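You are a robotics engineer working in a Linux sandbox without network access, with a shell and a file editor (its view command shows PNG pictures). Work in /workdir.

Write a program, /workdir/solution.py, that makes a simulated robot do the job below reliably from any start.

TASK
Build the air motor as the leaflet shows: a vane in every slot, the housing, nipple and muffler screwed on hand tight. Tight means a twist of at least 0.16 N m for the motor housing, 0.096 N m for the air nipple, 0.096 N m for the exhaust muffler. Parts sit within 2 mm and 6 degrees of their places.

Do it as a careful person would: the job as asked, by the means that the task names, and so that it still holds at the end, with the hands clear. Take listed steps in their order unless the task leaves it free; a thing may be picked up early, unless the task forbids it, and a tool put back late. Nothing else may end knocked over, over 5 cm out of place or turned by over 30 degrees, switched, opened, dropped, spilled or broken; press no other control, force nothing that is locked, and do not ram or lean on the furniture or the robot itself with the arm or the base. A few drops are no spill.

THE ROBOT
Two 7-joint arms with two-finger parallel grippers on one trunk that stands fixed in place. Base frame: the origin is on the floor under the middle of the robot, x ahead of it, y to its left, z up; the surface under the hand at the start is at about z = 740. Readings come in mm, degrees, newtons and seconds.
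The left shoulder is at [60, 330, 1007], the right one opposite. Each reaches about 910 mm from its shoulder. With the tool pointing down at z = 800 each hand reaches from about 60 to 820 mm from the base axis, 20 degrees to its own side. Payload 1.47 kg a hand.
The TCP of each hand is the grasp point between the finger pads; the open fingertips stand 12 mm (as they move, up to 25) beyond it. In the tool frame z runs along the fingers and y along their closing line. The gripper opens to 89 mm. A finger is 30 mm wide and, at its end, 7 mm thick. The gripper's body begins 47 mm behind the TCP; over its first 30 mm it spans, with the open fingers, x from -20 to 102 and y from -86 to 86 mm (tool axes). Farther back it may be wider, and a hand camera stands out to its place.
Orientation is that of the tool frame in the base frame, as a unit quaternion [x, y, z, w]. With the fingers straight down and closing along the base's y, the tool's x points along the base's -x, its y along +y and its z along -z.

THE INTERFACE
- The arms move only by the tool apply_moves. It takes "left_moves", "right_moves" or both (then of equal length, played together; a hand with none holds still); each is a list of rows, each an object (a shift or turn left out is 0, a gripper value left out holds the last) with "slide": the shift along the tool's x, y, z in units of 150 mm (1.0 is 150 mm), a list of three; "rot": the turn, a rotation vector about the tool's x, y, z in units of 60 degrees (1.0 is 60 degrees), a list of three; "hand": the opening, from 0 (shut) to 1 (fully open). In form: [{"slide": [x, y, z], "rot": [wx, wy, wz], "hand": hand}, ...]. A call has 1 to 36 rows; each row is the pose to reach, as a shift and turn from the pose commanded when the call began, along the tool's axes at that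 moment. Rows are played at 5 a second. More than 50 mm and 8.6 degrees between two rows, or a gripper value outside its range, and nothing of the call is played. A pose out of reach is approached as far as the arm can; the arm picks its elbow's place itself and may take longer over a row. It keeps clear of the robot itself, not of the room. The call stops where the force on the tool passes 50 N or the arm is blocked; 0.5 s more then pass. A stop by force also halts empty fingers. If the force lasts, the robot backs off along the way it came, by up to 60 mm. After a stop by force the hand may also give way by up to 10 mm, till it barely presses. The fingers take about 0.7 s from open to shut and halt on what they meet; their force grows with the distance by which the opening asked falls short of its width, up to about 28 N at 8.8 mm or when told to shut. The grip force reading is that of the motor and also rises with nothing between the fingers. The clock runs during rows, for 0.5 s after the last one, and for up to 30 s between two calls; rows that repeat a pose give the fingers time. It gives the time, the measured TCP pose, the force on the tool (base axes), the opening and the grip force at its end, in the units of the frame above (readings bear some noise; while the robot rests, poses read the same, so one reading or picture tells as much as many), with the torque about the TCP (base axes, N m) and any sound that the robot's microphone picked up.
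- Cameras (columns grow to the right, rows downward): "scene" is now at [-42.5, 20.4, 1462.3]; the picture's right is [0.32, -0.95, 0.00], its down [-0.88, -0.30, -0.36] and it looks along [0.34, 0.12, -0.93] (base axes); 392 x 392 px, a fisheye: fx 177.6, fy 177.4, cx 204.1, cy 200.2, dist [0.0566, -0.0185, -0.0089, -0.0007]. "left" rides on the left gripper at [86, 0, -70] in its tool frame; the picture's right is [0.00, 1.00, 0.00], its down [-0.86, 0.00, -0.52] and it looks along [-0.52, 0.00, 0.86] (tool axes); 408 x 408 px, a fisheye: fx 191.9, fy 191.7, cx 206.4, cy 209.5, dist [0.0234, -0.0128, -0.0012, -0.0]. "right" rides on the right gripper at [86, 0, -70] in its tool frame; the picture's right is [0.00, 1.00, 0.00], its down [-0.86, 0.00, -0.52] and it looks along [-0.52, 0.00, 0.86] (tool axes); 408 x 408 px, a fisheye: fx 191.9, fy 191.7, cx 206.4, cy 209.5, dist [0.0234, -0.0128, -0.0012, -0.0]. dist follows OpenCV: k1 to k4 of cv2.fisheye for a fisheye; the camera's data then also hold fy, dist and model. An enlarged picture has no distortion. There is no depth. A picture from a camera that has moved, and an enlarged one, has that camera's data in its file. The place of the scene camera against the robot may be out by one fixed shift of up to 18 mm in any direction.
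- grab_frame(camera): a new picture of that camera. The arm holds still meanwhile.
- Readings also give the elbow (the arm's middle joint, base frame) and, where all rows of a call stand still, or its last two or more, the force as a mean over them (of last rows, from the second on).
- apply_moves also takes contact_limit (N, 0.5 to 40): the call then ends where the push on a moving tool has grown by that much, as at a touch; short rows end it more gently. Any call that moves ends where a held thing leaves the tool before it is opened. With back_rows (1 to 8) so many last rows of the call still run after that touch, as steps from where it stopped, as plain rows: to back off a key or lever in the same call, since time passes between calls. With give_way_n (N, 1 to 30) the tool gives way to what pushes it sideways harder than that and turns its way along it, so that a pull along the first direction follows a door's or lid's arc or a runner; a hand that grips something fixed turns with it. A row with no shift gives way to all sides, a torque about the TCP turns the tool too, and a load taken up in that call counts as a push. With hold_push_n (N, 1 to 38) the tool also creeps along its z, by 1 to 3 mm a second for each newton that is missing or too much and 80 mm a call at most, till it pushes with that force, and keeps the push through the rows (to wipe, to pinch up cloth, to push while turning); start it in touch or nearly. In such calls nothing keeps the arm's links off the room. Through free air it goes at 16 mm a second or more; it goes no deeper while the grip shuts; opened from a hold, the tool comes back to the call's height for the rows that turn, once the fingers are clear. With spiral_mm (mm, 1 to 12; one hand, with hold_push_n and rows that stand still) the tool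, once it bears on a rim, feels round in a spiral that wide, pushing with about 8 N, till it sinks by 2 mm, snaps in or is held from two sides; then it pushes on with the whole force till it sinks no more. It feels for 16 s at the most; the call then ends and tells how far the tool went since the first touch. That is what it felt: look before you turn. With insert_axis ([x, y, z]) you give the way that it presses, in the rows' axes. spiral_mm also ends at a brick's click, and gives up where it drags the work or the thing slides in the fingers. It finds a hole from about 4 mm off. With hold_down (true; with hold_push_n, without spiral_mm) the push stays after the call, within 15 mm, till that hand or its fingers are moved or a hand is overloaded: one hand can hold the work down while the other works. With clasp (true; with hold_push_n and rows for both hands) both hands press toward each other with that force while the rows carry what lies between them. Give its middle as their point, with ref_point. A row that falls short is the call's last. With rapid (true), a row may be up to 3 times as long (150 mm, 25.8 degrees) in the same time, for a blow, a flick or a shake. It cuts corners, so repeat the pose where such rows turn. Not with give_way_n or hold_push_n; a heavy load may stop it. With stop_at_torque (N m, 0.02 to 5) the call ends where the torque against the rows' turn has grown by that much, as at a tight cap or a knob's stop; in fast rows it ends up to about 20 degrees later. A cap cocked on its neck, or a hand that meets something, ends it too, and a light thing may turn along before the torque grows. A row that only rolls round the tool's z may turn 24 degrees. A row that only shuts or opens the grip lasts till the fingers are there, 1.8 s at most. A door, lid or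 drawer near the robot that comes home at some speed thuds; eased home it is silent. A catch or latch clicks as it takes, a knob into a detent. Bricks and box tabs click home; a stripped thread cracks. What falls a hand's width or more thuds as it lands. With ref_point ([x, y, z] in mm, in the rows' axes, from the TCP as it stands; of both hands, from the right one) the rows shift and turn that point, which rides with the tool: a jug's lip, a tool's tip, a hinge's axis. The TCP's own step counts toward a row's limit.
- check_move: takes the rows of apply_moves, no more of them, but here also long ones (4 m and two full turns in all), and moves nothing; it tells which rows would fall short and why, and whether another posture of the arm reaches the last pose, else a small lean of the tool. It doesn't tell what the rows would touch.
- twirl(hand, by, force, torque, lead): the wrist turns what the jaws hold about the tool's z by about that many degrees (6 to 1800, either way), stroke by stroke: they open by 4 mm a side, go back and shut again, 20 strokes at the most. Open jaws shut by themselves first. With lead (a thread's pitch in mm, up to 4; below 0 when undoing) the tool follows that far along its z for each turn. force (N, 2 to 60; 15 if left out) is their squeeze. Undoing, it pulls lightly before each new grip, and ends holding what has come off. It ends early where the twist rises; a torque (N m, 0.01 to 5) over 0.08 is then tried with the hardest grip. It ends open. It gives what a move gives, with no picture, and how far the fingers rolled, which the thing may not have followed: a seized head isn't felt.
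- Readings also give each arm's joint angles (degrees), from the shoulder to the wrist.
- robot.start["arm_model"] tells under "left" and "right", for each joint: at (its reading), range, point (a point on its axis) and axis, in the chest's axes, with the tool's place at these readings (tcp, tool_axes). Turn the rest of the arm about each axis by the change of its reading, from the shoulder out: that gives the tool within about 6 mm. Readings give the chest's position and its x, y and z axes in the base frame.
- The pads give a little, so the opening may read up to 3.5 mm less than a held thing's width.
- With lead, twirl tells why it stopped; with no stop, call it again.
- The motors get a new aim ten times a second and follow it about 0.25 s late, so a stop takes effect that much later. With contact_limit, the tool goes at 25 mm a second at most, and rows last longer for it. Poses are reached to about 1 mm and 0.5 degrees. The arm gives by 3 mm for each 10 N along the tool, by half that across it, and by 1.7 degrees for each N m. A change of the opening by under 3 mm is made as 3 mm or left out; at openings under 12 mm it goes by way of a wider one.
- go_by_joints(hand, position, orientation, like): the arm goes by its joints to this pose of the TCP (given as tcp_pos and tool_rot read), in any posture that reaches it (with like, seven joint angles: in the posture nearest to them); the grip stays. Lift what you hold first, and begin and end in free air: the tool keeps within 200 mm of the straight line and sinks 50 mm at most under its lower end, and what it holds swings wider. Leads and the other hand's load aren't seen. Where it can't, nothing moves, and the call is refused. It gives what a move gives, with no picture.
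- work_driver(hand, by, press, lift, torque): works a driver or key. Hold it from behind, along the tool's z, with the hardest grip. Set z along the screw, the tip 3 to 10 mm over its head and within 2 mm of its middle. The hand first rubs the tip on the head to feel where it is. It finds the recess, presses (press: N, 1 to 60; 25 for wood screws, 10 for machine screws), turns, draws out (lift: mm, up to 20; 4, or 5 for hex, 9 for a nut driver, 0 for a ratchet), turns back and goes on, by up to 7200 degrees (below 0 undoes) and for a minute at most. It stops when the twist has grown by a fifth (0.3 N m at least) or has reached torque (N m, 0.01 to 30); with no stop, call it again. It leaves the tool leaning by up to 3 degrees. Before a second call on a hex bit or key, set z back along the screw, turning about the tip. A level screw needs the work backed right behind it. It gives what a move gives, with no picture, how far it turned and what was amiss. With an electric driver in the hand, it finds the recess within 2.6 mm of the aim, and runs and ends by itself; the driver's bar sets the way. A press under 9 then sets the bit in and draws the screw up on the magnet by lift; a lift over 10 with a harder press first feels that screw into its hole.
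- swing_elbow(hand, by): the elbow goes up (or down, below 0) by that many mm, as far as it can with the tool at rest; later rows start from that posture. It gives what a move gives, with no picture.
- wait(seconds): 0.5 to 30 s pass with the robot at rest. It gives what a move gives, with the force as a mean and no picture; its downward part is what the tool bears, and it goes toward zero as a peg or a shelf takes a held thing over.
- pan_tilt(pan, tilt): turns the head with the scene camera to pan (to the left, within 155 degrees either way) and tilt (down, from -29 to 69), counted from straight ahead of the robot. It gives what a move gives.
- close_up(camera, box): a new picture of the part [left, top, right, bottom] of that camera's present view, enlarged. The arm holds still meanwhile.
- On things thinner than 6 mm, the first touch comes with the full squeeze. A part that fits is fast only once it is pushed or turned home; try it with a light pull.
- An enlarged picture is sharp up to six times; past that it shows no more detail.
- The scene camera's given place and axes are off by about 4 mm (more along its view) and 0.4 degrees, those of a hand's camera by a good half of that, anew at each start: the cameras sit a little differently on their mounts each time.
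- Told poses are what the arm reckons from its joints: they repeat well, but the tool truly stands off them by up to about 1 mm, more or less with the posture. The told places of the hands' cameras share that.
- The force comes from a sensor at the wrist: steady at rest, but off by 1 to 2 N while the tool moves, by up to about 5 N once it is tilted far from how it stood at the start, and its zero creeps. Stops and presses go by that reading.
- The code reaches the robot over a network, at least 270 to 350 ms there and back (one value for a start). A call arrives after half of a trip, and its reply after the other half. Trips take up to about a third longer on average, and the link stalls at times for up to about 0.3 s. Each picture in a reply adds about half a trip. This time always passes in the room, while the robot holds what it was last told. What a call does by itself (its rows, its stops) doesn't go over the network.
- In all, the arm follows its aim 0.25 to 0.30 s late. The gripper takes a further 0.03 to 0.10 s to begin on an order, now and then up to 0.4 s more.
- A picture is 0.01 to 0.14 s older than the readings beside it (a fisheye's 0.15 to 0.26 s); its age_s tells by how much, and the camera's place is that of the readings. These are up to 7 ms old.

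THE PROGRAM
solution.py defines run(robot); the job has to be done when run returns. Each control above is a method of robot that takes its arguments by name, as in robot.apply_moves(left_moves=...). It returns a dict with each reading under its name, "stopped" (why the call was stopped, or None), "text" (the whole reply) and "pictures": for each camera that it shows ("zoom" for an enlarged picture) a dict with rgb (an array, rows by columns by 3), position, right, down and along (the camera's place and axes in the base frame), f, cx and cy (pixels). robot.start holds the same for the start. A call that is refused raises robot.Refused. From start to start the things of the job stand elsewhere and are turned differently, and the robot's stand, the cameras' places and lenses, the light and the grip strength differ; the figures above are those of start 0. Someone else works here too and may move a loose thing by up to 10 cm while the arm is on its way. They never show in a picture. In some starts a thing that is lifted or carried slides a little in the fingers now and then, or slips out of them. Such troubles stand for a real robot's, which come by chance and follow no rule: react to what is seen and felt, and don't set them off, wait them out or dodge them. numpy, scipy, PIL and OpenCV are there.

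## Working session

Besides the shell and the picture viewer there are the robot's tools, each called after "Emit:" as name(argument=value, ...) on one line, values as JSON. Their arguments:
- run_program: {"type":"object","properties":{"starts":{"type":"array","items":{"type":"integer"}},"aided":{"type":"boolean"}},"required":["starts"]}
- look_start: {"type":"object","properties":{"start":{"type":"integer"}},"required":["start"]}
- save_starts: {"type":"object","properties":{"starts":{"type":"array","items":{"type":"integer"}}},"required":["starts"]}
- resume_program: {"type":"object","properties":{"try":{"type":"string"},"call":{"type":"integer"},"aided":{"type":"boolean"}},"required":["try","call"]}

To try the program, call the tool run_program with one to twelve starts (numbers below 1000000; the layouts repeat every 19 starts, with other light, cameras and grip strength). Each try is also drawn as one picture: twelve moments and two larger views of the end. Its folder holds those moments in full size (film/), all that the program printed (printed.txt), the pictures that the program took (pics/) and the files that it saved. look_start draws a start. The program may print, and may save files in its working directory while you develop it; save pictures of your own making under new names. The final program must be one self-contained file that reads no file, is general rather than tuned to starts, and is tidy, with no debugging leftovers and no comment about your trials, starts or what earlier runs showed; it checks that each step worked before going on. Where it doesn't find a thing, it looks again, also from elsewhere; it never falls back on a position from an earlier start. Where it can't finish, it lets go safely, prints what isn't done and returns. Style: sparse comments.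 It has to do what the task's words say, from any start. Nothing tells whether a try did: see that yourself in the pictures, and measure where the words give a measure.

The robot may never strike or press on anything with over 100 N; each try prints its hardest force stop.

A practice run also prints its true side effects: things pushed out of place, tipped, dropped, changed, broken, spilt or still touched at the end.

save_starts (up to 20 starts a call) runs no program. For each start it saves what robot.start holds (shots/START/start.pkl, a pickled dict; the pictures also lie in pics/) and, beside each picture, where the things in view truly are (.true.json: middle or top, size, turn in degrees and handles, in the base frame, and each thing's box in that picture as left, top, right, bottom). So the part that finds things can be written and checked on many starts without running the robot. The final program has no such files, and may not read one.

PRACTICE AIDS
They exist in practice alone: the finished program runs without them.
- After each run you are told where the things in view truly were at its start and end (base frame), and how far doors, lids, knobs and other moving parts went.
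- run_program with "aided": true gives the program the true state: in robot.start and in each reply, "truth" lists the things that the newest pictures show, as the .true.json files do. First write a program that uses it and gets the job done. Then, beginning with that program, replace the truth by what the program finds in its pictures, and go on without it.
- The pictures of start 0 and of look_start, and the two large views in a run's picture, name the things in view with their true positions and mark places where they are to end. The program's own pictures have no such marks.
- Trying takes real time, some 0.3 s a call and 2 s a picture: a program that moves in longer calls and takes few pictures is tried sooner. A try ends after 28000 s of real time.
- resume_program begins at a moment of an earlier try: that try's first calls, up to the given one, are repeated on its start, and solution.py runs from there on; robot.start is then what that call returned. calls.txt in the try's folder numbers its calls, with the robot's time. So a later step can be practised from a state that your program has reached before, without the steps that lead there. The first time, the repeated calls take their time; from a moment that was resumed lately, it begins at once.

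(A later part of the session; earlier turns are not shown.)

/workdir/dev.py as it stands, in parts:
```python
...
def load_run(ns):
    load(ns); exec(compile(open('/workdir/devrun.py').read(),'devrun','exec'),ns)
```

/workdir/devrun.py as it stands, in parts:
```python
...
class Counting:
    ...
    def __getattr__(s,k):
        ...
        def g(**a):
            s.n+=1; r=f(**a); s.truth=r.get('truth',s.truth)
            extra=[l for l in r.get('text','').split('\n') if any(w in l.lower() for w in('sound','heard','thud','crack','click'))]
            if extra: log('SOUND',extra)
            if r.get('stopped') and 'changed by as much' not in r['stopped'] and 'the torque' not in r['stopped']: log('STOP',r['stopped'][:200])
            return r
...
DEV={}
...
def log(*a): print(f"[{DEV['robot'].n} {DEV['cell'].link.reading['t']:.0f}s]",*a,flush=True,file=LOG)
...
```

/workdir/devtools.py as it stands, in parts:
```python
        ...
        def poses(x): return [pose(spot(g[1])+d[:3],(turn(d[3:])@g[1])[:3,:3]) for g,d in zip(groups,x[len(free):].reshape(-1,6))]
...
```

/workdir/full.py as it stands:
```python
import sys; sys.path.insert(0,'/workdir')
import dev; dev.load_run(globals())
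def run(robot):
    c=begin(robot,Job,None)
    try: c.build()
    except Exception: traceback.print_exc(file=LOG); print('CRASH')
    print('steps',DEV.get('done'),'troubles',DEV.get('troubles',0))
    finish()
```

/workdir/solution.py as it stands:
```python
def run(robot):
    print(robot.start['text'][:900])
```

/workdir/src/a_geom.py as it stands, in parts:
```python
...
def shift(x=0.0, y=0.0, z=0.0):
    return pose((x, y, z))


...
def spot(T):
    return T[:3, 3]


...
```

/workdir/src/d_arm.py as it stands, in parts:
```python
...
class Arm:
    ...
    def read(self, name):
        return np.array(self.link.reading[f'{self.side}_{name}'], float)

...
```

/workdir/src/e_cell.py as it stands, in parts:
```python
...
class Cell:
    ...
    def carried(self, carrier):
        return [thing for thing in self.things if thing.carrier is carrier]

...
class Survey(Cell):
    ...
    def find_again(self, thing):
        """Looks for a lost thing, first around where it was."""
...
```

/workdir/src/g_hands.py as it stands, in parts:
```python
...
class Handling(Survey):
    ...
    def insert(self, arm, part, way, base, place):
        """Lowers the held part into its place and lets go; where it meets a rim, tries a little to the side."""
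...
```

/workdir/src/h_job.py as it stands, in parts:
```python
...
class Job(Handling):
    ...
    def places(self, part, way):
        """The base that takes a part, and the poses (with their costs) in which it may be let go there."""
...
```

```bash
            if not self.all(stand) and score > 0.6:
                self.things.append(Thing(stand, T))
            T = self.pick_out(arm, view, rack, self.others(), lambda points: norm(points - beside, axis=-1) < 200)
            if T is not None and arm.calibrated:
                if not self.all(stand):
                    self.things.append(Thing(stand, pose(beside + X * 60)))
                self.things.append(Thing(rack, T))
                self.things += [Thing(shape, T @ place, self.the(rack)) for shape, place in RACK_PLACES[rack]]
                return
        raise Trouble(f'the {arm.side} rack is not to be seen')

    def survey(self):
        self.things = []
        for arm in self.arms:
            arm.withdraw()
        self.things.append(Thing(MANIFOLD, self.find_manifold()))
        self.centre = spot(self.the(MANIFOLD).frame) * [1, 1, 0] + Z * self.bench
        for arm in self.arms:
            self.find_furniture(arm)
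        for arm, station in self.stations():
            view = self.overview(arm, station)
            for shape in LOOSE_PARTS:
                if not self.all(shape):
                    if not arm.is_at(station):
                        self.travel(arm, station)
                    T = self.pick_out(arm, view, shape, self.others())
                    self.things += [] if T is None else [Thing(shape, T)]
            missing = [shape.name for shape in LOOSE_PARTS if not self.all(shape)]
            if not missing:
                return
        raise Trouble('not found: ' + ', '.join(missing))

    def candidates(self, arm, view, thing):
        """Places in an overview, the likeliest first, where a lost part may lie on the bench or on something."""
        shape, known = thing.shape, self.others(thing)
        alike = [(other, T) for other, T in known if other is shape or other in (LEAFLET, LEAFLET_BACK)]
        found = []
        for masked in (known, alike):
            for pixel in patches(view, shape, self.bench, self.on_bench, masked + [arm.fingers()], 3):
                seed = footing(view, pixel, shape, self.bench, known)
                if all(norm(seed - other) > 10 for _, other, _ in found):
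                    close = arm.look(seed + Z * LOOKS[shape][1], shape.radius + shape.height / 3 + 35)
                    T, score = recognise([close], shape, seed, 20 + shape.radius / 2, known, LOOKS[shape][3] + FALLEN[shape])
                    note('confirm', close, Thing(shape, T), T, score, known)
                    found.append((score, seed, np.r_[middle_of(shape, T)[:2], seed[2]]))
        return [seed for score, _, seed in sorted(found, key=lambda item: -item[0]) if score > sure(shape) - 0.15]

    def find_again(self, thing):
        """Looks for a lost thing, first around where it was."""
        shape, last, base = thing.shape, thing.frame, thing.carrier
        if shape is MANIFOLD:
            return thing.put(self.find_manifold(self.others(*(other for other in self.things if other.rests_on(thing)))))
        if base:
            poses = [pose(R=last[:3, :3]) @ S for S in spins(shape.period % 360, 10) if shape.period == 60] or [pose(R=last[:3, :3])]
            T, score = self.inspect(shape, spot(last) + Z * 6, poses, self.others(thing, *self.carried(thing)))
            if score > sure(shape):
                return thing.put(T, base if norm(spot(T) - spot(last)) < 2.5 else None)
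        near, tools = self.viewpoints(np.r_[thing.middle[:2], self.bench + 100], [(-20, 0), (-100, 0), (-160, 0)], 315)
        dismissed = []
        for arm, station in [(near, T) for T in tools[:2]] + self.stations():
            view = self.overview(arm, station)
            note('overview', view, thing)
            for seed in self.candidates(arm, view, thing):
                if all(norm(seed - other) > 8 for other in dismissed):
                    T, score = self.inspect(shape, seed, LOOKS[shape][3] + FALLEN[shape], self.others(thing))
                    if score > sure(shape):
                        return thing.put(T)
                    dismissed.append(seed)
        raise Trouble(f'the {shape.name} is not to be seen')
'''
open(f,'w').write(s)
E
cat > src/f_plan.py <<'E'


# ---------------------------------------------------------------- choosing a hand and a grasp

Grasp = namedtuple('Grasp', 'tool width opening cost')
Plan = namedtuple('Plan', 'arm start grasp goal')

# Upright parts: the height of the fingertips on the part, its width there, and the opening to come down with.
HOLDS = {BEARING: (3.5, 26, 36), LINER: (16, 57.7, 70), ROTOR: (54, 9.9, 24), VANE: (27.5, 3, 14),
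         PLATE: (7.5, 34, 46), HOUSING: (41, 64.7, 78), NIPPLE: (23, 12, 24), MUFFLER: (24, 14.5, 26)}
# Round parts that have fallen on their side: where along them to grip, and their width there.
SIDE_HOLDS = {BEARING: (7, 26), LINER: (22, 57.7), ROTOR: (28, 40), PLATE: (6.5, 57.6), HOUSING: (42, 64.7)}
FITTINGS = (NIPPLE, MUFFLER)
LEANS = {0: 0, 15: 8, -15: 8, 30: 20, -30: 20}
STEEP_LEANS = {30: 0, 37: 0, 45: 2, 53: 5, 60: 8}
CORNER = 11.5


def pinch(point, width, spin, pitch=0.0, along=0.0):
    """Tool pose that has a point between the pads, 5 mm behind their tips and at the given tool x."""
    return pose(point) @ aim(spin, pitch) @ shift(x=-along, z=5 - tip(width))


def is_lying(shape, T):
    return tilt(T) > (20 if shape is VANE else 50)


def twins(shape, T):
    """The poses that a part could just as well be said to have."""
    if shape in (VANE, LINER, BEARING):
        over = T @ shift(z=shape.height) @ turn(X * 180)
        return [T, over] if is_lying(shape, T) and is_lying(shape, over) else [min(T, over, key=tilt)]
    return [T]


def upright_grasps(shape):
    level, width, opening = HOLDS[shape]
    for spin, (pitch, cost) in product(range(0, 360, 180 if shape is VANE else 15), LEANS.items()):
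        sides = {-9: 0, 9: 12} if shape is VANE else {9 * np.sign(pitch) * (shape in (BEARING, PLATE)): 0}
        for along, extra in sides.items():
            yield Grasp(pinch(Z * (level + 5), width, spin, pitch, along), width, opening, cost + extra)


def side_grasps(shape, T):
    """Leaning grasps by which a round part that is on its side can be stood up."""
    level, width = SIDE_HOLDS[shape]
    for (lean, cost), k in product(STEEP_LEANS.items(), (-1, 1)):
        tool = pinch(Z * level, width, heading(T[2, :3]) + 90 + 90 * k, k * lean, k * (CORNER if level < 10 else 0))
        yield Grasp(tool @ shift(z=4 * (level > 10)), width, width + 13, cost)


def fitting_grasps(shape, T):
    """Grasps of a lying fitting by its round top, leaning so that it can be stood up, by its hexagon and by its ends."""
    up, top = heading(T[2, :3]), 11.3 if shape is NIPPLE else 14.5
    tools = []
    for (lean, cost), k in product(STEEP_LEANS.items(), (-1, 1)):
        level = 18.5 + 3.5 / math.cos(math.radians(lean)) + (21 - top) * math.tan(math.radians(lean))
        tools.append((pinch(Z * level, top, up + 90 + 90 * k, k * lean, -CORNER * k), top, cost))
    tools += [(pinch(Z * z, 19, up + 90 + 90 * k, k * 90), 19, abs(z - 15) / 3 - 5) for z, k in product((15, 23, 7, 29, 0), (-1, 1))]
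    for spin, along, (pitch, cost) in product((90, 270), (0, -9, 9), LEANS.items()):
        over = pinch(middle_of(shape, T), shape.height, heading(T[:3, 2]) + spin, pitch, along)
        tools.append((inv(T) @ over, shape.height, 20 + cost + abs(along)))
    floor = apply(T, Z * 14.5)[2] - 8.55
    for tool, width, cost in tools:
        hand = hand_points(round(width))
        lowest = apply(T @ tool, hand[hand[:, 2] > 0])[:, 2].min()
        yield Grasp(inv(T) @ shift(z=floor + 1.5 - lowest) @ T @ tool, width, max(26, width + 10 * (width > 30)), cost)


def vane_grasps(T):
    """Grasps of a lying vane: across it, leaning so that it can be stood up or not, and by its ends."""
    k = int(abs(T[2, 1]) > abs(T[2, 0]))
    up, half, width = np.eye(3)[k] * np.sign(T[2, k]), (5, 1.5)[k], (3, 10)[k]
    under = pose(Z * VANE.height / 2 - up * half, np.c_[Z, np.cross(up, Z), up])
    for (lean, cost), side in product({23: 1, **STEEP_LEANS}.items(), (-1, 1)):
        tool = pinch((13, 0, 6), width, 90 + 90 * side, side * (90 - lean), side * CORNER)
        yield Grasp(under @ tool, width, width + 11, cost)
    for spin, along, (pitch, cost) in product(range(0, 360, 90), (0, -CORNER, CORNER), LEANS.items()):
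        across = VANE.height if spin % 180 else width
        if pitch == 0 or along * pitch > 0:
            yield Grasp(under @ pinch(Z * 6, across, spin, pitch, along), across, across + 11, cost + across / 3)


def grasps_of(shape, T):
    if not is_lying(shape, T):
        return upright_grasps(shape)
    return vane_grasps(T) if shape is VANE else fitting_grasps(shape, T) if shape in FITTINGS else side_grasps(shape, T)


class Planner:
    """Rates tool poses for the things as they stand now."""

    def __init__(self, cell, *skip):
        self.cell, self.others, self.memory = cell, cell.others(*skip), {}

    def remember(self, rate, tool, detail):
        key = rate.__name__, (np.round(tool * [20, 20, 20, 2]) + 0.0).tobytes(), detail
        if key not in self.memory:
            self.memory[key] = rate(tool, detail)
        return self.memory[key]

    def tightness(self, tool, opening):
        if angle(tool[:3, 2], -Z) > 72:
            return math.inf
        gaps, floor = self.cell.clearance([shift(z=z) @ tool for z in (0, 7, 25, 55, 85)], opening, self.others)
        return 40 / gaps[1:].min() if min(gaps.min(), floor[0]) > 0.7 else math.inf

    def reaches(self, tool, arm):
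        return all(arm.chain.slack(shift(z=z) @ tool) > 6 for z in (0, 55))

    def best(self, options, arms=None):
        """The cheapest of the options (cost, [(tool, opening), ...], result) that some arm can work through."""
        rated = []
        for cost, stops, result in options:
            for tool, opening in stops:
                cost += self.remember(self.tightness, tool, opening) if cost < math.inf else 0
            if cost < math.inf:
                cost += abs(wrap(yaw_of(stops[0][0]) - yaw_of(stops[-1][0]))) / 90
                rated += [(cost + sum(arm.stretch(tool) for tool, _ in stops) / 80, arm, stops, result)
                          for arm in arms or self.cell.arms if arms or not self.cell.carried(arm)]
        for _, arm, stops, result in sorted(rated, key=lambda item: item[0]):
            if all(self.remember(self.reaches, tool, arm) for tool, _ in stops):
                return arm, result
        return None, None

    def carry(self, shape, T, goals):
        """A plan to take a shape from a pose to one of the goals (pose, cost), or None."""
        raised = shift(z=1.5 * (shape is VANE and is_lying(shape, T)))
        arm, choice = self.best(
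            (grasp.cost + cost, [(raised @ start @ grasp.tool, grasp.opening), (raised @ goal @ grasp.tool, grasp.width + 8)],
             (start, grasp, goal)) for start in twins(shape, T) for grasp in grasps_of(shape, start) for goal, cost in goals)
        return arm and Plan(arm, *choice)
E
cat > src/g_hands.py <<'E'


# ---------------------------------------------------------------- picking and placing

# Heights on the base: of the first look, of the rims that are met, of letting go (as planned and at most) and of the seat.
Way = namedtuple('Way', 'hover rims drops deep seat x swerve', defaults=(0, 0))
RACK_WAY = Way(55, (16.5,), (7, 9.5, 11.5), 13.2, 3.9)
PROBES = [(0, 0), (0, 0), (0.7, 0), (-0.7, 0), (0, 0.7), (0, -0.7), (1.4, 0), (-1.4, 0), (2.1, 0), (-2.1, 0)]


class Handling(Survey):
    def seize(self, part, arm, grasp):
        """Closes a hand on a part, after a last look at it from just above."""
        shape, before = part.shape, part.frame
        tool, flat = before @ grasp.tool, shape is VANE and is_lying(shape, before)
        top = apply(before, [(0, 0, 0), (0, 0, shape.height)])[:, 2].max() + shape.radius * math.sin(math.radians(tilt(before)))
        hand = hand_points(round(grasp.opening))
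        rise = max(40, top + 18 - apply(tool, hand[hand[:, 2] > 0])[:, 2].min())
        self.travel(arm, shift(z=rise) @ tool, grasp.opening)
        self.expect(arm, part, 12, (3, 3, 0.3, 1, 1, 1) if part.carrier and shape is VANE else None)
        k = 0 if tilt(before) < 10 else 2
        spin = wrap(heading(part.frame[:3, k]) - heading(before[:3, k])) * bool(k or shape.period)
        if norm(part.middle - middle_of(shape, before)) > 7 or abs(spin) > 12:
            raise Trouble(f'the {shape.name} has moved')
        tool = pose(part.middle) @ turn(Z * spin) @ pose(-middle_of(shape, before)) @ tool
        self.descend(arm, shift(z=2 * flat) @ tool, rise - 15)
        if flat:
            arm.nudge([inv(arm.tool) @ shift(z=-z) @ arm.tool for z in np.arange(0.5, 6, 0.5)], contact_limit=2)
            note('touch', arm, tool)
        width = arm.grip(0)
        note('grip', arm, tool, width)
        if not max(0.4, grasp.width - 5) < width < grasp.width + 2:
            raise Trouble(f'the fingers missed the {shape.name}')
        self.take(arm, part)

    def descend(self, arm, tool, height):
        """Comes straight down to a tool pose, feeling for anything in the way."""
        near, close = shift(z=height) @ tool, shift(z=5) @ tool
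        arm.move(near, rest=1)
        arm.settle(near, 0.5)
        arm.play(arm.route(near, close, 5) + arm.route(close, tool, 1.7) + [tool], contact_limit=4)
        note('down', arm, tool)
        if spot(arm.tool)[2] - spot(tool)[2] > 3:
            raise Trouble('the fingers came down on something')
        arm.settle(tool, 0.4, 2, contact_limit=4)

    def take(self, arm, part):
        """Notes that the fingers hold a part; they have pushed it to their middle and squared it up."""
        local = inv(arm.tool) @ part.frame
        middle, axis = middle_of(part.shape, local), local[:3, 2]
        square = turn(np.degrees(np.cross(axis, unit(axis * ([1, 0, 1] if abs(axis[1]) < 0.7 else Y)))))
        part.put(arm.tool @ pose(middle * [1, 0, 1]) @ square @ pose(-middle) @ local, arm)

    def pick(self, part, plan):
        note('plan', part.shape.name, plan.arm.side, show(plan.start @ plan.grasp.tool), show(plan.goal @ plan.grasp.tool))
        part.put(plan.start, part.carrier)
        self.seize(part, plan.arm, plan.grasp)
        plan.arm.lift(20, 5)

    def check_held(self, arm, part):
        if not self.see_held(arm, part):
            part.lost = True
            raise Trouble(f'the {part.shape.name} is not in the fingers as it was')

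    def lower(self, arm, part, path, heights):
        """Lowers the held part along path(z), slowly at the given heights; gives the height reached."""
        floor = spot(path(0))[2]
        z, rows = spot(part.frame)[2] - floor, []
        while z > heights[-1]:
            z = max(heights[-1], z - np.clip(min(z - h for h in heights if z > h - 3) / 2, 1, 5))
            rows.append(path(z) @ inv(part.local))
        arm.play(rows + rows[-1:], contact_limit=7 if part.shape is BEARING else 4)
        note('lower', arm, rows[-1], spot(part.frame)[2] - floor)
        return spot(part.frame)[2] - floor

    def release(self, arm, part, T, carrier=None):
        arm.grip(max(arm.opening + 10, 13))
        part.put(T, carrier)
        arm.lift(45, 8, rest=2)

    def see_base(self, arm, base):
        if base.shape is SLOT:
            return self.expect(arm, base, 4, (3, 3, 0.3, 0.1, 0.1, 1))
        self.see_manifold(arm)
        if base.shape is ROTOR:
            base.local = shift(z=ROTOR_SEAT) @ turn(Z * heading(base.local[:3, 0]))
            self.expect(arm, base, 2, (1, 1, 0.05, 0.1, 0.1, 8), [turn(Z * a) for a in range(-24, 25, 6)])

    def align(self, arm, part, base, place, within):
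        """Brings the held part to a place on the base, going by what the camera sees of both."""
        for _ in range(3):
            self.see_base(arm, base)
            goal = base.frame @ place @ inv(part.local)
            error = norm(spot(inv(base.frame @ place) @ part.frame)[:2])
            note('align', arm, goal, error)
            if error > within or not arm.is_at(goal):
                arm.settle(goal, 0.25)
            if error < max(within, 1.0):
                return

    def insert(self, arm, part, way, base, place):
        """Lowers the held part into its place and lets go; where it meets a rim, tries a little to the side."""
        drop, entry = place[2, 3], way.rims[0] + 5

        def at(z, probe=(0, 0)):
            aside = apply(turn(Z * yaw_of(place @ inv(part.local))), (*probe, 0))
            return pose(aside + Z * (z - drop) + X * way.swerve * np.clip((z - 37) / 5, 0, 1)) @ place

        self.travel(arm, base.frame @ at(way.hover) @ inv(part.local))
        self.check_held(arm, part)
        self.align(arm, part, base, at(way.hover), 2)
        for k, probe in enumerate(PROBES):
            arm.go(arm.route(arm.tool, base.frame @ at(entry + 6 * (k == 1)) @ inv(part.local), 8))
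            arm.nudge([np.eye(4)])
            if k == 1 or part.shape is not VANE:
                self.check_held(arm, part)
            self.align(arm, part, base, at(entry, probe), 0.25)
            height = self.lower(arm, part, lambda z: base.frame @ at(z, probe), (*way.rims, drop - 2))
            if height < way.deep or arm.opening < 0.4:
                return self.release(arm, part, base.frame @ at(way.seat), base)
        self.put_away(arm, part)
        raise Trouble(f'the {part.shape.name} does not go in')

    def free_places(self, part, upright):
        """Poses in which a part could rest on a clear patch of the bench, the handiest first."""
        shape, T = part.shape, part.frame
        if upright:
            rest = shift(z=self.bench) @ turn(Z * heading(T[:3, 0]))
        else:
            lowest = apply(T, np.vstack(shape.edges)[:, :3])[:, 2].min()
            rest = pose(-part.middle * [1, 1, 0] + Z * (self.bench - lowest)) @ T
        places = self.centre * [1, 1, 0] + grid(np.arange(-190, -60, 30), np.arange(-240, 241, 30), [0])
        rooms = self.room(places[:, None] + disc(shape.radius + 20, 10) + Z * (self.bench + 5), self.others(part))
        costs = norm(places - self.centre * [1, 1, 0] + X * 140, axis=1) / 20 - rooms.min(1)
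        for k in np.argsort(costs)[:12:3]:
            if rooms[k].min() > 5:
                yield from (pose(places[k]) @ S @ rest for S in spins(360, 30))

    def set_down(self, arm, part, T):
        self.travel(arm, shift(z=35) @ T @ inv(part.local))
        seen = self.see_held(arm, part)
        if not seen and arm.opening < 0.4:
            raise Trouble(f'the {part.shape.name} is not in the fingers')
        if self.lower(arm, part, lambda z: shift(z=z) @ T, (0, -4) if seen else (20, 10, 0, -8)) > (5 if seen else 25):
            raise Trouble(f'something is in the way of the {part.shape.name}')
        self.release(arm, part, T)

    def in_hand(self, part, goals):
        """The best of the goals (pose, cost) to which the hand that holds a part can bring it, or None."""
        arm = part.carrier
        options = ((cost, [(shift(z=3) @ T @ inv(part.local), arm.opening + 8)], k) for k, (T, cost) in enumerate(goals))
        return Planner(self, part).best(options, [arm])[1]

    def put_away(self, arm, part):
        """Sets a held part down on the bench, to be looked for afresh."""
        for upright in (part.shape is not VANE, False):
            goals = [(T, k / 6) for k, T in enumerate(self.free_places(part, upright))]
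            k = self.in_hand(part, goals)
            if k is not None:
                self.set_down(arm, part, goals[k][0])
                part.lost = True
                return
        raise Trouble(f'there is no room to put the {part.shape.name} down')

    def back_to_rack(self, vane, planner):
        """Stands a fallen vane in an empty slot of its rack; False where no hand can."""
        rack = self.the(VANE_RACK)
        slots = [rack.frame @ place @ shift(z=-RACK_WAY.seat) for _, place in RACK_PLACES[VANE_RACK]]
        slots = [T for T in slots if all(norm(other.middle - middle_of(SLOT, T)) > 25 for other in self.all(VANE))]
        plan = planner.carry(VANE, vane.frame, [(T @ shift(z=z) @ S, z) for T, z, S in product(slots, RACK_WAY.drops, spins(360, 180))])
        if plan:
            slot = Thing(SLOT, min(slots, key=lambda T: norm(spot(T) - spot(plan.goal))), rack)
            self.pick(vane, plan)
            self.insert(plan.arm, vane, RACK_WAY, slot, inv(slot.frame) @ plan.goal)
            vane.put(vane.frame, rack)
        return bool(plan)

    def relay(self, part, planner, goals):
        """Brings a part to where it can be taken better; False where no hand can."""
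        shape = part.shape
        if shape is VANE and self.back_to_rack(part, planner):
            return True
        places = list(self.free_places(part, shape not in (VANE, *FITTINGS)))
        for T in places if shape is not VANE else ():
            plan = planner.carry(shape, part.frame, [(T, 0)])
            if plan and planner.carry(shape, T, goals):
                break
        else:
            plan = planner.carry(shape, part.frame, [(T, k / 6) for k, T in enumerate(places) if norm(spot(T) - part.middle) > 50])
        if plan:
            self.pick(part, plan)
            self.set_down(plan.arm, part, plan.goal)
            if is_lying(shape, plan.start) and shape not in FITTINGS:
                self.find_again(part)
        return bool(plan)

    def fetch(self, part, goals):
        """Takes a part so that the hand can bring it to one of the goals, by way of the bench if need be."""
        for _ in range(4):
            planner = Planner(self, part)
            plan = planner.carry(part.shape, part.frame, goals)
            if plan:
                return self.pick(part, plan)
            if not self.relay(part, planner, goals):
                break
        part.lost = True
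        raise Trouble(f'no hand can bring the {part.shape.name} to its place')
E
python3 - <<'E'
f='/workdir/src/h_job.py'
s=open(f).read()
a=s.index("# Heights on the base"); b=s.index("# The part's place")
s=s[:a]+'''LOWER_BEARING = Way(82, (34,), (31.4,), 32.2, 26)
LINER_WAY = Way(82, (PIN_TOP,), (34,), 38, 34)
ROTOR_WAY = Way(82, (62.4, 34), (ROTOR_SEAT,), 29.5, ROTOR_SEAT, swerve=-1.5)
VANE_WAY = Way(70, (43.2,), (17.1, 22.1, 25.6, 30.6), 36, 7.6, 14.3)
PLATE_WAY = Way(125, (106, PIN_TOP), (70,), 72.5, 70)
UPPER_BEARING = Way(125, (106, 84.2), (82.2,), 83, 76)
HOUSING_WAY = Way(125, (76, 45, 34), (27.3,), 29.8, 27.3)
NIPPLE_WAY = Way(50, (DECK,), (17.7,), 19.9, 17.7, PORT_X)
MUFFLER_WAY = Way(50, (DECK,), (17.7,), 19.9, 17.7, -PORT_X)

# The opening with which the fingertips bear on a part's top.
PRESSING = {BEARING: 16, LINER: 47, ROTOR: 0, VANE: 0, PLATE: 24}

'''+s[b:]
s=s.replace("PROBES = [(0, 0), (0, 0), (0.7, 0), (-0.7, 0), (0, 0.7), (0, -0.7)]\n","")
a=s.index("    def see_base"); b=s.index("    def stroke_plan")
s=s[:a]+'''    def nearest_arm(self, part):
        return min(self.arms, key=lambda arm: norm(spot(arm.tool) - part.middle))

    def height_of(self, part):
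        """The height at which a mounted part is seen on its base; infinite where it isn't seen."""
        arm, shape = self.nearest_arm(part), part.shape
        self.see_base(arm, part.carrier)
        seat, play = part.local, 1.5 if shape is VANE else 0.3
        turns = spins(60, 7.5) if shape.period == 60 else [np.eye(4)]
        guesses = [shift(z=z) @ S for z in ((0, 2, 7, 13, 20) if shape is VANE else (0, 2, 4.5, 7)) for S in turns]
        view = self.see(arm, part, 1, (play, play, 2, 1.5, 1.5, 5), guesses)
        seen = view and (shape is not VANE or view.share('brown', apply(part.frame, grid(range(-3, 4), [0], [35.6]))) > 0.5)
        height, spin = part.local[2, 3], heading(part.local[:3, 0])
        part.local = pose(spot(seat)) @ turn(Z * spin) if shape.period == 60 else seat
        note('SEAT', shape.name, height if seen else None, seat[2, 3])
        return height if seen else math.inf

    def press(self, part):
        """Pushes a part down on its seat with the fingertips."""
        gap, planner, near = PRESSING[part.shape], Planner(self, part), self.nearest_arm(part)
        tools = [pinch(Z * (part.shape.height + 5), gap, spin) for spin in range(0, 360, 15)]
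        options = [(abs(wrap(yaw_of(part.frame @ T) - yaw_of(near.tool))) / 30, [(shift(z=2) @ part.frame @ T, gap)], T) for T in tools]
        arm, tool = planner.best(options, [near])
        if not arm:
            arm, tool = planner.best(options)
        if arm:
            self.travel(arm, shift(z=45) @ part.frame @ tool, gap)
            self.see_base(arm, part.carrier)
            tool = part.frame @ tool
            arm.settle(shift(z=35) @ tool, 0.5)
            arm.play([shift(z=z) @ tool for z in (30, 25, 20, 16, 12, 9, *np.arange(7, -5, -1.0))],
                     contact_limit=4 if part.shape is VANE else 10)
            note('down', arm, tool)
            arm.lift(45, 8, rest=2)

    def mount(self, part, way):
        base, places = self.places(part, way)
        if part.carrier is not base:
            goals = [(base.frame @ place, cost) for place, cost in places]
            if part.carrier not in self.arms:
                self.fetch(part, goals)
            k = self.in_hand(part, goals)
            if k is None:
                self.put_away(part.carrier, part)
                raise Trouble(f'the hand cannot bring the {part.shape.name} to its place')
            self.insert(part.carrier, part, way, base, places[k][0])
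        highest = way.seat + (4 if part.shape is VANE else 2.5)
        if part.shape is BEARING or self.height_of(part) > highest:
            if part.shape in PRESSING:
                self.press(part)
            if self.height_of(part) > highest:
                part.lost = True
                raise Trouble(f'the {part.shape.name} is not on its seat')
        self.mounted.append(part)

    def mount_vane(self):
        """Goes on with the vane at hand, else takes one that has fallen or the next in the rack."""
        waiting = [vane for vane in self.all(VANE) if vane not in self.mounted]
        vane = min(waiting, key=lambda vane: (vane.carrier not in (*self.arms, self.the(ROTOR)), vane.setbacks,
                                              vane.carrier is not None, -vane.middle[1]))
        try:
            self.mount(vane, VANE_WAY)
        except Trouble:
            vane.setbacks += 0.5 if vane.carrier is None else 0
            raise

'''+s[b:]
s=s.replace('''        height = self.height_of(arm, part)
        note('SEAT', part.shape.name, height, thread.seat)
        if height is None or height > thread.seat + 2:
''','''        if self.height_of(part) > thread.seat + 2:
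''')
s=s.replace('''class Job(Handling):
''','''class Job(Handling):
    def __init__(self, robot):
        super().__init__(robot)
        self.mounted = []

''')
a=s.index("    def recover")
s=s[:a]+'''    def recover(self):
        """Finds out what each hand still holds, and puts down what has shifted in it beyond telling."""
        for arm in self.arms:
            for part in self.carried(arm):
                if arm.grip(0) < 0.4 or part.shape is MANIFOLD:
                    part.put(part.frame)
                    part.lost = True
                elif part.lost:
                    self.put_away(arm, part)
            if not self.carried(arm) and arm.opening < 80:
                arm.grip(max(arm.opening + 8, 13))

    def persist(self, step, *arguments):
        """Does a step, clearing up and trying again where it goes wrong."""
        for tries in range(TRIES):
            try:
                if tries:
                    self.recover()
                if step != self.survey:
                    for thing in self.things:
                        if thing.lost:
                            self.find_again(thing)
                    self.place_manifold()
                return step(*arguments)
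            except Trouble as trouble:
                note('TROUBLE', trouble)
                if tries == TRIES - 1:
                    raise

    def steps(self):
        yield 'finding the parts', self.survey
        bearings = self.all(BEARING)
        yield 'first bearing', self.mount, bearings[0], LOWER_BEARING
        yield 'liner', self.mount, self.the(LINER), LINER_WAY
        yield 'rotor', self.mount, self.the(ROTOR), ROTOR_WAY
        for k in range(6):
            yield f'vane {k + 1}', self.mount_vane
        yield 'end plate', self.mount, self.the(PLATE), PLATE_WAY
        yield 'second bearing', self.mount, bearings[1], UPPER_BEARING
        for shape, way in ((HOUSING, HOUSING_WAY), (NIPPLE, NIPPLE_WAY), (MUFFLER, MUFFLER_WAY)):
            yield f'putting on the {shape.name}', self.mount, self.the(shape), way
            yield f'screwing down the {shape.name}', self.screw, self.the(shape)

    def clear_hands(self):
        with suppress(Trouble):
            self.recover()
        for arm in self.arms:
            with suppress(Trouble):
                for part in self.carried(arm):
                    self.put_away(arm, part)
            with suppress(Trouble):
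                self.transit(arm, arm.home)

    def build(self):
        for k, (name, *step) in enumerate(self.steps()):
            if k < DEV.get('done', 0): continue  # dev
            note('STEP', k, name)
            try:
                self.persist(*step)
            except Trouble as trouble:
                print(f'Not done: {name} and all after it ({trouble}).')
                break
        else:
            print('The air motor is built.')
        self.clear_hands()
'''
s=s.replace("SPARE_TURN = 10\n","SPARE_TURN = 10\nTRIES = 8\n")
open(f,'w').write(s)
def sub(f,a,b,n=1):
    f='/workdir/'+f
    s=open(f).read(); assert s.count(a)>=1,(f,a); open(f,'w').write(s.replace(a,b) if n==0 else s.replace(a,b,n))
sub('src/a_geom.py',"from functools","from contextlib import suppress\nfrom functools")
sub('src/b_shapes.py',"DECK, BOSS, PIN_TOP, PIN_X, PORT_X = 22.0, 34.0, 74.8, 24.65, 66.15","DECK, BOSS, ROTOR_SEAT, PIN_TOP, PIN_X, PORT_X = 22.0, 34.0, 26.6, 74.8, 24.65, 66.15")
sub('src/e_cell.py','''        self.shape = shape
''','''        self.shape, self.setbacks = shape, 0
''')
sub('src/e_cell.py','''and corrects its pose; False where it isn't there."""''','''and corrects its pose; gives the picture, or None where it isn't there."""''')
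sub('src/e_cell.py','''            thing.put(T, thing.carrier)
        return score > sure(shape)
''','''            thing.put(T, thing.carrier)
            return view
        return None
''')
sub('devrun.py','''    elif kind in('down','grip','align','lower'):''','''    elif kind=='inspect':
        views,thing,T,score,others=a; n=DEV['robot'].n
        log(kind,thing.shape.name,f'{score:.2f}',show(T),'seed',spot(thing.frame))
        Image.fromarray(np.hstack([draw(v,[(thing.shape,T)],1,others,f'{n} {kind} {score:.2f}') for v in views])).save(f'o{n:03d}.jpg',quality=88)
        DEV.setdefault('views',[]).append((n,kind,thing.shape.name,[dump(v) for v in views],thing.frame,T,[(shape_names().get(id(s)),S) for s,S in others],truth()))
    elif kind=='overview':
        view,thing=a; n=DEV['robot'].n; Image.fromarray(view.rgb).save(f'o{n:03d}.jpg',quality=88)
        DEV.setdefault('views',[]).append((n,kind,thing.shape.name,dump(view),thing.frame,None,[(shape_names().get(id(s)),S) for s,S in DEV['cell'].others(thing)],truth()))
    elif kind in('down','grip','align','lower','touch'):''')
sub('devrun.py','''def shape_names()''','''def truth(): return DEV['robot'].truth
def shape_names()''')
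sub('devrun.py','''s._r,s.n=robot,n;''','''s._r,s.n=robot,n; s.truth=None;''')
sub('devrun.py','''r=f(**a)
''','''r=f(**a); s.truth=r.get('truth',s.truth)
''')
sub('devrun.py',"mounts=[a.mount for a in cell.arms])","mounts=[a.mount for a in cell.arms],mounted=[cell.things.index(t) for t in cell.mounted])")
sub('devrun.py',"        for a,m in zip(cell.arms,st['mounts'])","        cell.mounted=[cell.things[k] for k in st['mounted']]\n        for a,m in zip(cell.arms,st['mounts'])")
sub('fake.py',"c.things+=[Thing(rack,T)]+[Thing(sh,T@p) for sh,p in RACK_PLACES[rack]]","r_=Thing(rack,T); c.things+=[r_]+[Thing(sh,T@p,r_) for sh,p in RACK_PLACES[rack]]")
E
cat > t8.py <<'E'
from fake import *
import sys,time
def pitch_of(T): return np.degrees(np.arcsin(-T[2,0]))
class Dry(Job):
    o=''
    def seize(s,part,arm,grasp): s.o+=f' SLIDE {arm.side[0]}'; raise StopIteration
    def pick(s,part,plan):
        a,b=plan.start@plan.grasp.tool,plan.goal@plan.grasp.tool; s.last=plan
        s.o+=f' {part.shape.name[:3]} {plan.arm.side[0]}{yaw_of(a):.0f}>{yaw_of(b):.0f}/{pitch_of(b):.0f}'+('*' if plan.grasp.cost>=12 else '')
    def set_down(s,arm,part,T): part.put(T); s.o+=' =>'
if __name__=='__main__':
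  for s in map(int,sys.argv[1:]):
    c=cell_of(s,Dry); M=c.the(MANIFOLD); t=time.time()
    try: c.place_manifold()
    except StopIteration:
        import traceback; L=sys.exc_info()[2].tb_next.tb_frame.f_locals; c.o+=str(L['step']); M.put(L['goal'])
    vanes=c.all(VANE)
    for name,f,*a in list(c.steps())[1:]:
        if not a: a=[vanes.pop(),VANE_WAY]
        part,*way=a
        if way:
            base,places=c.places(part,way[0])
            try:
                c.fetch(part,[(base.frame@p,k) for p,k in places]); P=inv(base.frame)@c.last.goal
            except Trouble as e: c.o+=f' {part.shape.name[:3]} NONE'; P=places[0][0]
            P=P.copy(); P[2,3]=way[0].seat; part.put(base.frame@P,base)
        else:
            p=c.stroke_plan(Planner(c,part),M.frame,THREADS[part.shape]); c.o+=f' [{p[0].side[0]}{p[2]}]' if p else ' [NONE]'
            part.local[2,3]=THREADS[part.shape].seat
    print(f'{s}:',c.o,f'{time.time()-t:.0f}s',flush=True)
E
./par.sh t8.py | cut -c1-330
```

```text
0:  bea r90>90/0 lin l31>-255/0 rot r-93>-90/0 van l-180>-45/0 van l-180>15/0 van l-180>-105/0 van r0>75/15 van r-180>-165/0 van r-180>-225/0 end l-20>-195/0 bea r60>60/0 hou r63>60/0 [r92] nip r47>-15/45 [l54] muf r-151>30/37 [r54] 19s
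1:  bea r90>90/0 lin r-46>75/0 rot r-97>-90/0 van l-180>-135/0 van l0>-15/0 van l0>45/0 van l-180>-255/0 van l0>-75/0 van l0>-15/0* end l-33>-255/0 bea r15>15/0 hou r-153>-150/0 [r92] nip r-33>57/0 => nip l57>-30/37 [r54] muf r-127>-127/6 => muf l53>30/37 [r54] 24s
2:  bea r90>90/0 lin l33>-120/0 rot l-90>-90/0 van l-180>-240/0 van l-180>60/0 van l0>-0/0 van l0>-60/0 van l-180>-120/0 van l0>-0/0* end l-146>90/0 bea r45>45/0 hou r58>60/0 [r92] nip r-125>-30/37 [l54] muf r-102>30/37 [r54] 20s
3:  SLIDE r[-28   0   0] bea r90>90/0 lin r-176>-90/0 rot r-269>90/0 van l-180>-0/15 van l0>-60/15 van r0>60/15 van r0>-240/15 van r0>-180/0 van r-180>-120/0 end l61>-75/15 bea r-255>-255/0 hou r59>60/0 [r92] nip r-97>-37/-15* => nip r-127>-30/37 [r54] muf r-199>-79/6 => muf r-259>30/37 [r54] 26s
4:  bea l90>-240/-15 lin l73>45/0 rot l-1>-0/0 van l0>30/0 van l0>-90/0 van l-180>90/0 van l-180>-30/15 van l-180>30/0* van l-180>-30/15* end l-236>-225/0 bea r0>-0/0 hou r-49>-45/0 [r70] nip r-62>-30/37 [l54] muf l-186>30/30 [l54] 19s
5:  bea l-90>-90/0 lin l-36>-240/0 rot l-91>-90/0 van l0>45/0 van l-180>-135/0 van l-180>-255/0 van l-180>-75/0 van l-180>-195/0* van l-180>-195/-15 end l-152>-90/0 bea r60>60/0 hou l53>60/0 [l92] nip l87>-30/37 [l54] muf r-89>30/37 [l54] 19s
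6:  bea r90>90/0 lin l-142>-240/0 rot r-267>-270/0 van l-180>-135/0 van l-180>-255/0 van l-180>45/0 van l-180>-15/0 van l0>-75/0 van l0>-15/0* end l-35>75/0 bea r60>60/0 hou l-59>-60/0 [l92] nip l-182>-30/37 [l54] muf r-255>45/37 [r54] 20s
7:  bea l90>90/0 lin l-128>-240/0 rot l-263>-270/0 van l0>30/0 van l-180>-150/0 van l-180>-210/0 van l-180>-90/0 van l-180>90/0 van l-180>-30/15 end l-33>90/0 bea r30>30/15 hou l-101>-105/0 [l92] nip l-151>-30/37 [l54] muf l-238>30/30 [l54] 22s
8:  bea r90>90/0 lin l11>-240/0 rot r-83>-90/0 van l-180>-150/0 van l-180>-210/0 van l-180>-90/0 van l0>30/0 van l0>90/0 van r0>-30/0 end l-266>-255/0 bea r60>60/0 hou r8>15/0 [l92] nip l-142>-45/37 [l54] muf l-145>15/37 [r54] 21s
9:  bea r90>90/0 lin r-156>90/0 rot r-264>90/0 van l-180>-150/0 van l0>30/0 van l0>-90/0 van l0>90/0 van r0>-30/0 van r-180>-210/0 end l-184>90/0 bea r60>60/0 hou r59>60/0 [r92] nip r-254>-30/37 [r54] muf r-35>-35/6 => muf r-215>30/37 [r54] 21s
10:  bea l90>-255/-15 lin l31>-105/0 rot r-141>-135/-15 van l0>-30/0 van l0>30/0 van l-180>-150/0 van l-180>-210/0 van l-180>-90/0 van l-180>90/0 end l25>-255/0 bea r-150>-150/-15 hou l-110>-105/0 [l92] nip l-153>-30/37 [l54] muf r-141>45/37 [l54] 21s
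11:  bea r90>90/0 lin l23>75/0 rot r-96>-90/0 van l0>15/0 van l-180>-165/0 van l-180>-225/0 van l-180>75/0 van l-180>-45/0 van l-180>-105/0 end l-84>90/0 bea r0>-0/0 hou l-98>-105/0 [l92] nip l-185>-30/37 [l54] muf r-58>30/37 [l54] 20s
12:  bea r90>90/0 lin l-74>-255/0 rot r-90>-90/0 van l-180>-150/0 van l-180>-210/0 van l0>30/0 van l0>-90/0 van l0>90/0 van r0>-30/0 end l-244>-105/0 bea r45>45/0 hou r-62>-60/0 [r92] nip r-157>-30/37 [l54] muf r-181>-121/6 => muf r59>45/37 [r54] 22s
13:  bea r-255>-255/0 lin l-46>-45/0 rot r-88>-90/0 van l-180>-240/0 van l-180>60/0 van l-180>-0/0 van l-180>-120/0 van l0>-60/0 van l0>-0/0* end l-91>-255/0 bea r-255>-255/0 hou l-245>-240/0 [r70] nip l-252>-30/37 [l54] muf r-127>-127/6 => muf l53>30/37 [r54] 21s
14:  bea r90>90/0 lin l-201>90/0 rot l88>90/0 van l0>15/0 van l-180>-165/0 van l-180>-225/0 van l-180>-45/0 van l-180>75/0 van l-180>-105/0 end l-89>90/0 bea r0>-0/0 hou l65>60/0 [l92] nip r-84>-30/37 [l54] muf l32>30/45 [l54] 19s
15:  bea r90>90/0 lin l-182>90/0 rot l-86>-90/0 van l-180>-165/0 van l-180>-225/0 van l-180>75/0 van l-180>-45/0 van l-180>15/0 van l-180>-105/0 end l40>90/0 bea r-255>-255/0 hou r61>60/0 [l92] nip r-86>-30/37 [l54] muf r-3>-3/0* => muf r-93>45/37 [l54] 22s
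16:  bea r60>75/0 lin l-111>90/0 rot r-94>-90/0 van l0>30/0 van l-180>-150/0 van l-180>-210/0 van l-180>-90/0 van l-180>90/0 van r0>-30/0 end l-135>90/0 bea r0>-0/0 hou r64>60/0 [l92] nip r-123>-123/0 => nip l-123>-30/37 [l54] muf r-187>-127/6 => muf l53>30/37 [l54] 25s
17:  bea r90>90/0 lin l-227>90/0 rot r89>-270/0 van l-180>-135/0 van l-180>-255/0 van l0>-15/0 van l0>45/0 van l0>-75/0 van l0>-15/0* end l25>-90/0 bea r45>45/0 hou r67>60/0 [r92] nip l-259>-30/37 [l54] muf r-38>30/37 [r54] 20s
18:  bea r60>75/15 lin l-183>90/0 rot r45>45/15 van l-180>-180/0 van l-180>-240/0 van l-180>60/0 van l-180>0/0 van l-180>-120/0 van l-180>-60/0 end l-48>-90/0 bea r-150>-150/-15 hou l54>60/0 [l92] nip r-160>-130/0 => nip l50>-30/37 [l54] muf r63>63/-6 => muf l63>30/37 [l54] 25s
```

```bash
cd /workdir && python3 - <<'E'
def sub(f,a,b,n=1):
    f='/workdir/'+f
    s=open(f).read(); assert s.count(a)>=1,(f,a); open(f,'w').write(s.replace(a,b) if n==0 else s.replace(a,b,n))
sub('src/g_hands.py','''shape not in FITTINGS:
                self.find_again(part)''','''shape not in FITTINGS:
                part.lost = True
                self.find_again(part)''')
sub('src/h_job.py','''            self.insert(part.carrier, part, way, base, places[k][0])
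''','''            arm, place = part.carrier, places[k][0]
            try:
                self.insert(arm, part, way, base, place)
            except Trouble:
                if part.carrier is arm and arm.opening < 0.4 and norm(spot(inv(base.frame @ place) @ part.frame)[:2]) < 3:
                    part.put(base.frame @ shift(z=way.seat - place[2, 3]) @ place, base)
                raise
''')
sub('devrun.py','''            s.n+=1; r=f(**a)''','''            s.n+=1
            cut=DEV.pop('inject',None) if k=='apply_moves' else None
            if cut:
                key=[x for x in a if x.endswith('_moves')][0]; rows=a[key][:cut+3]; w=DEV['cell'].link.reading[key[:-5]+'opening']
                for row in rows[cut:]: row['hand']=min(1,(w+12)/89)
                f(**{key:rows}); s.n+=1; r=dict(f(**{key:[{'hand':0}]*4})); r['stopped']='INJECTED drop'; log('INJECT',cut); return r
            r=f(**a)''')
open('/workdir/devrun.py','a').write('''
def inject(plan):
    """plan: {shape name: [fraction of the first long carry, ...]}: opens the hand there, to practise the recovery"""
    go=Arm.go
    def patched(arm,poses,opening=None):
        held=DEV['cell'].carried(arm)
        if held and len(poses)>8 and norm((spot(poses[-1])-spot(arm.tool))[:2])>40 and plan.get(held[0].shape.name):
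            f=plan[held[0].shape.name].pop(0)
            if f is not None: DEV['inject']=max(1,min(32,int(f*len(poses))))
        go(arm,poses,opening)
    Arm.go=patched
''')
E
cp full.py solution.py
```

```text
(no output)
```

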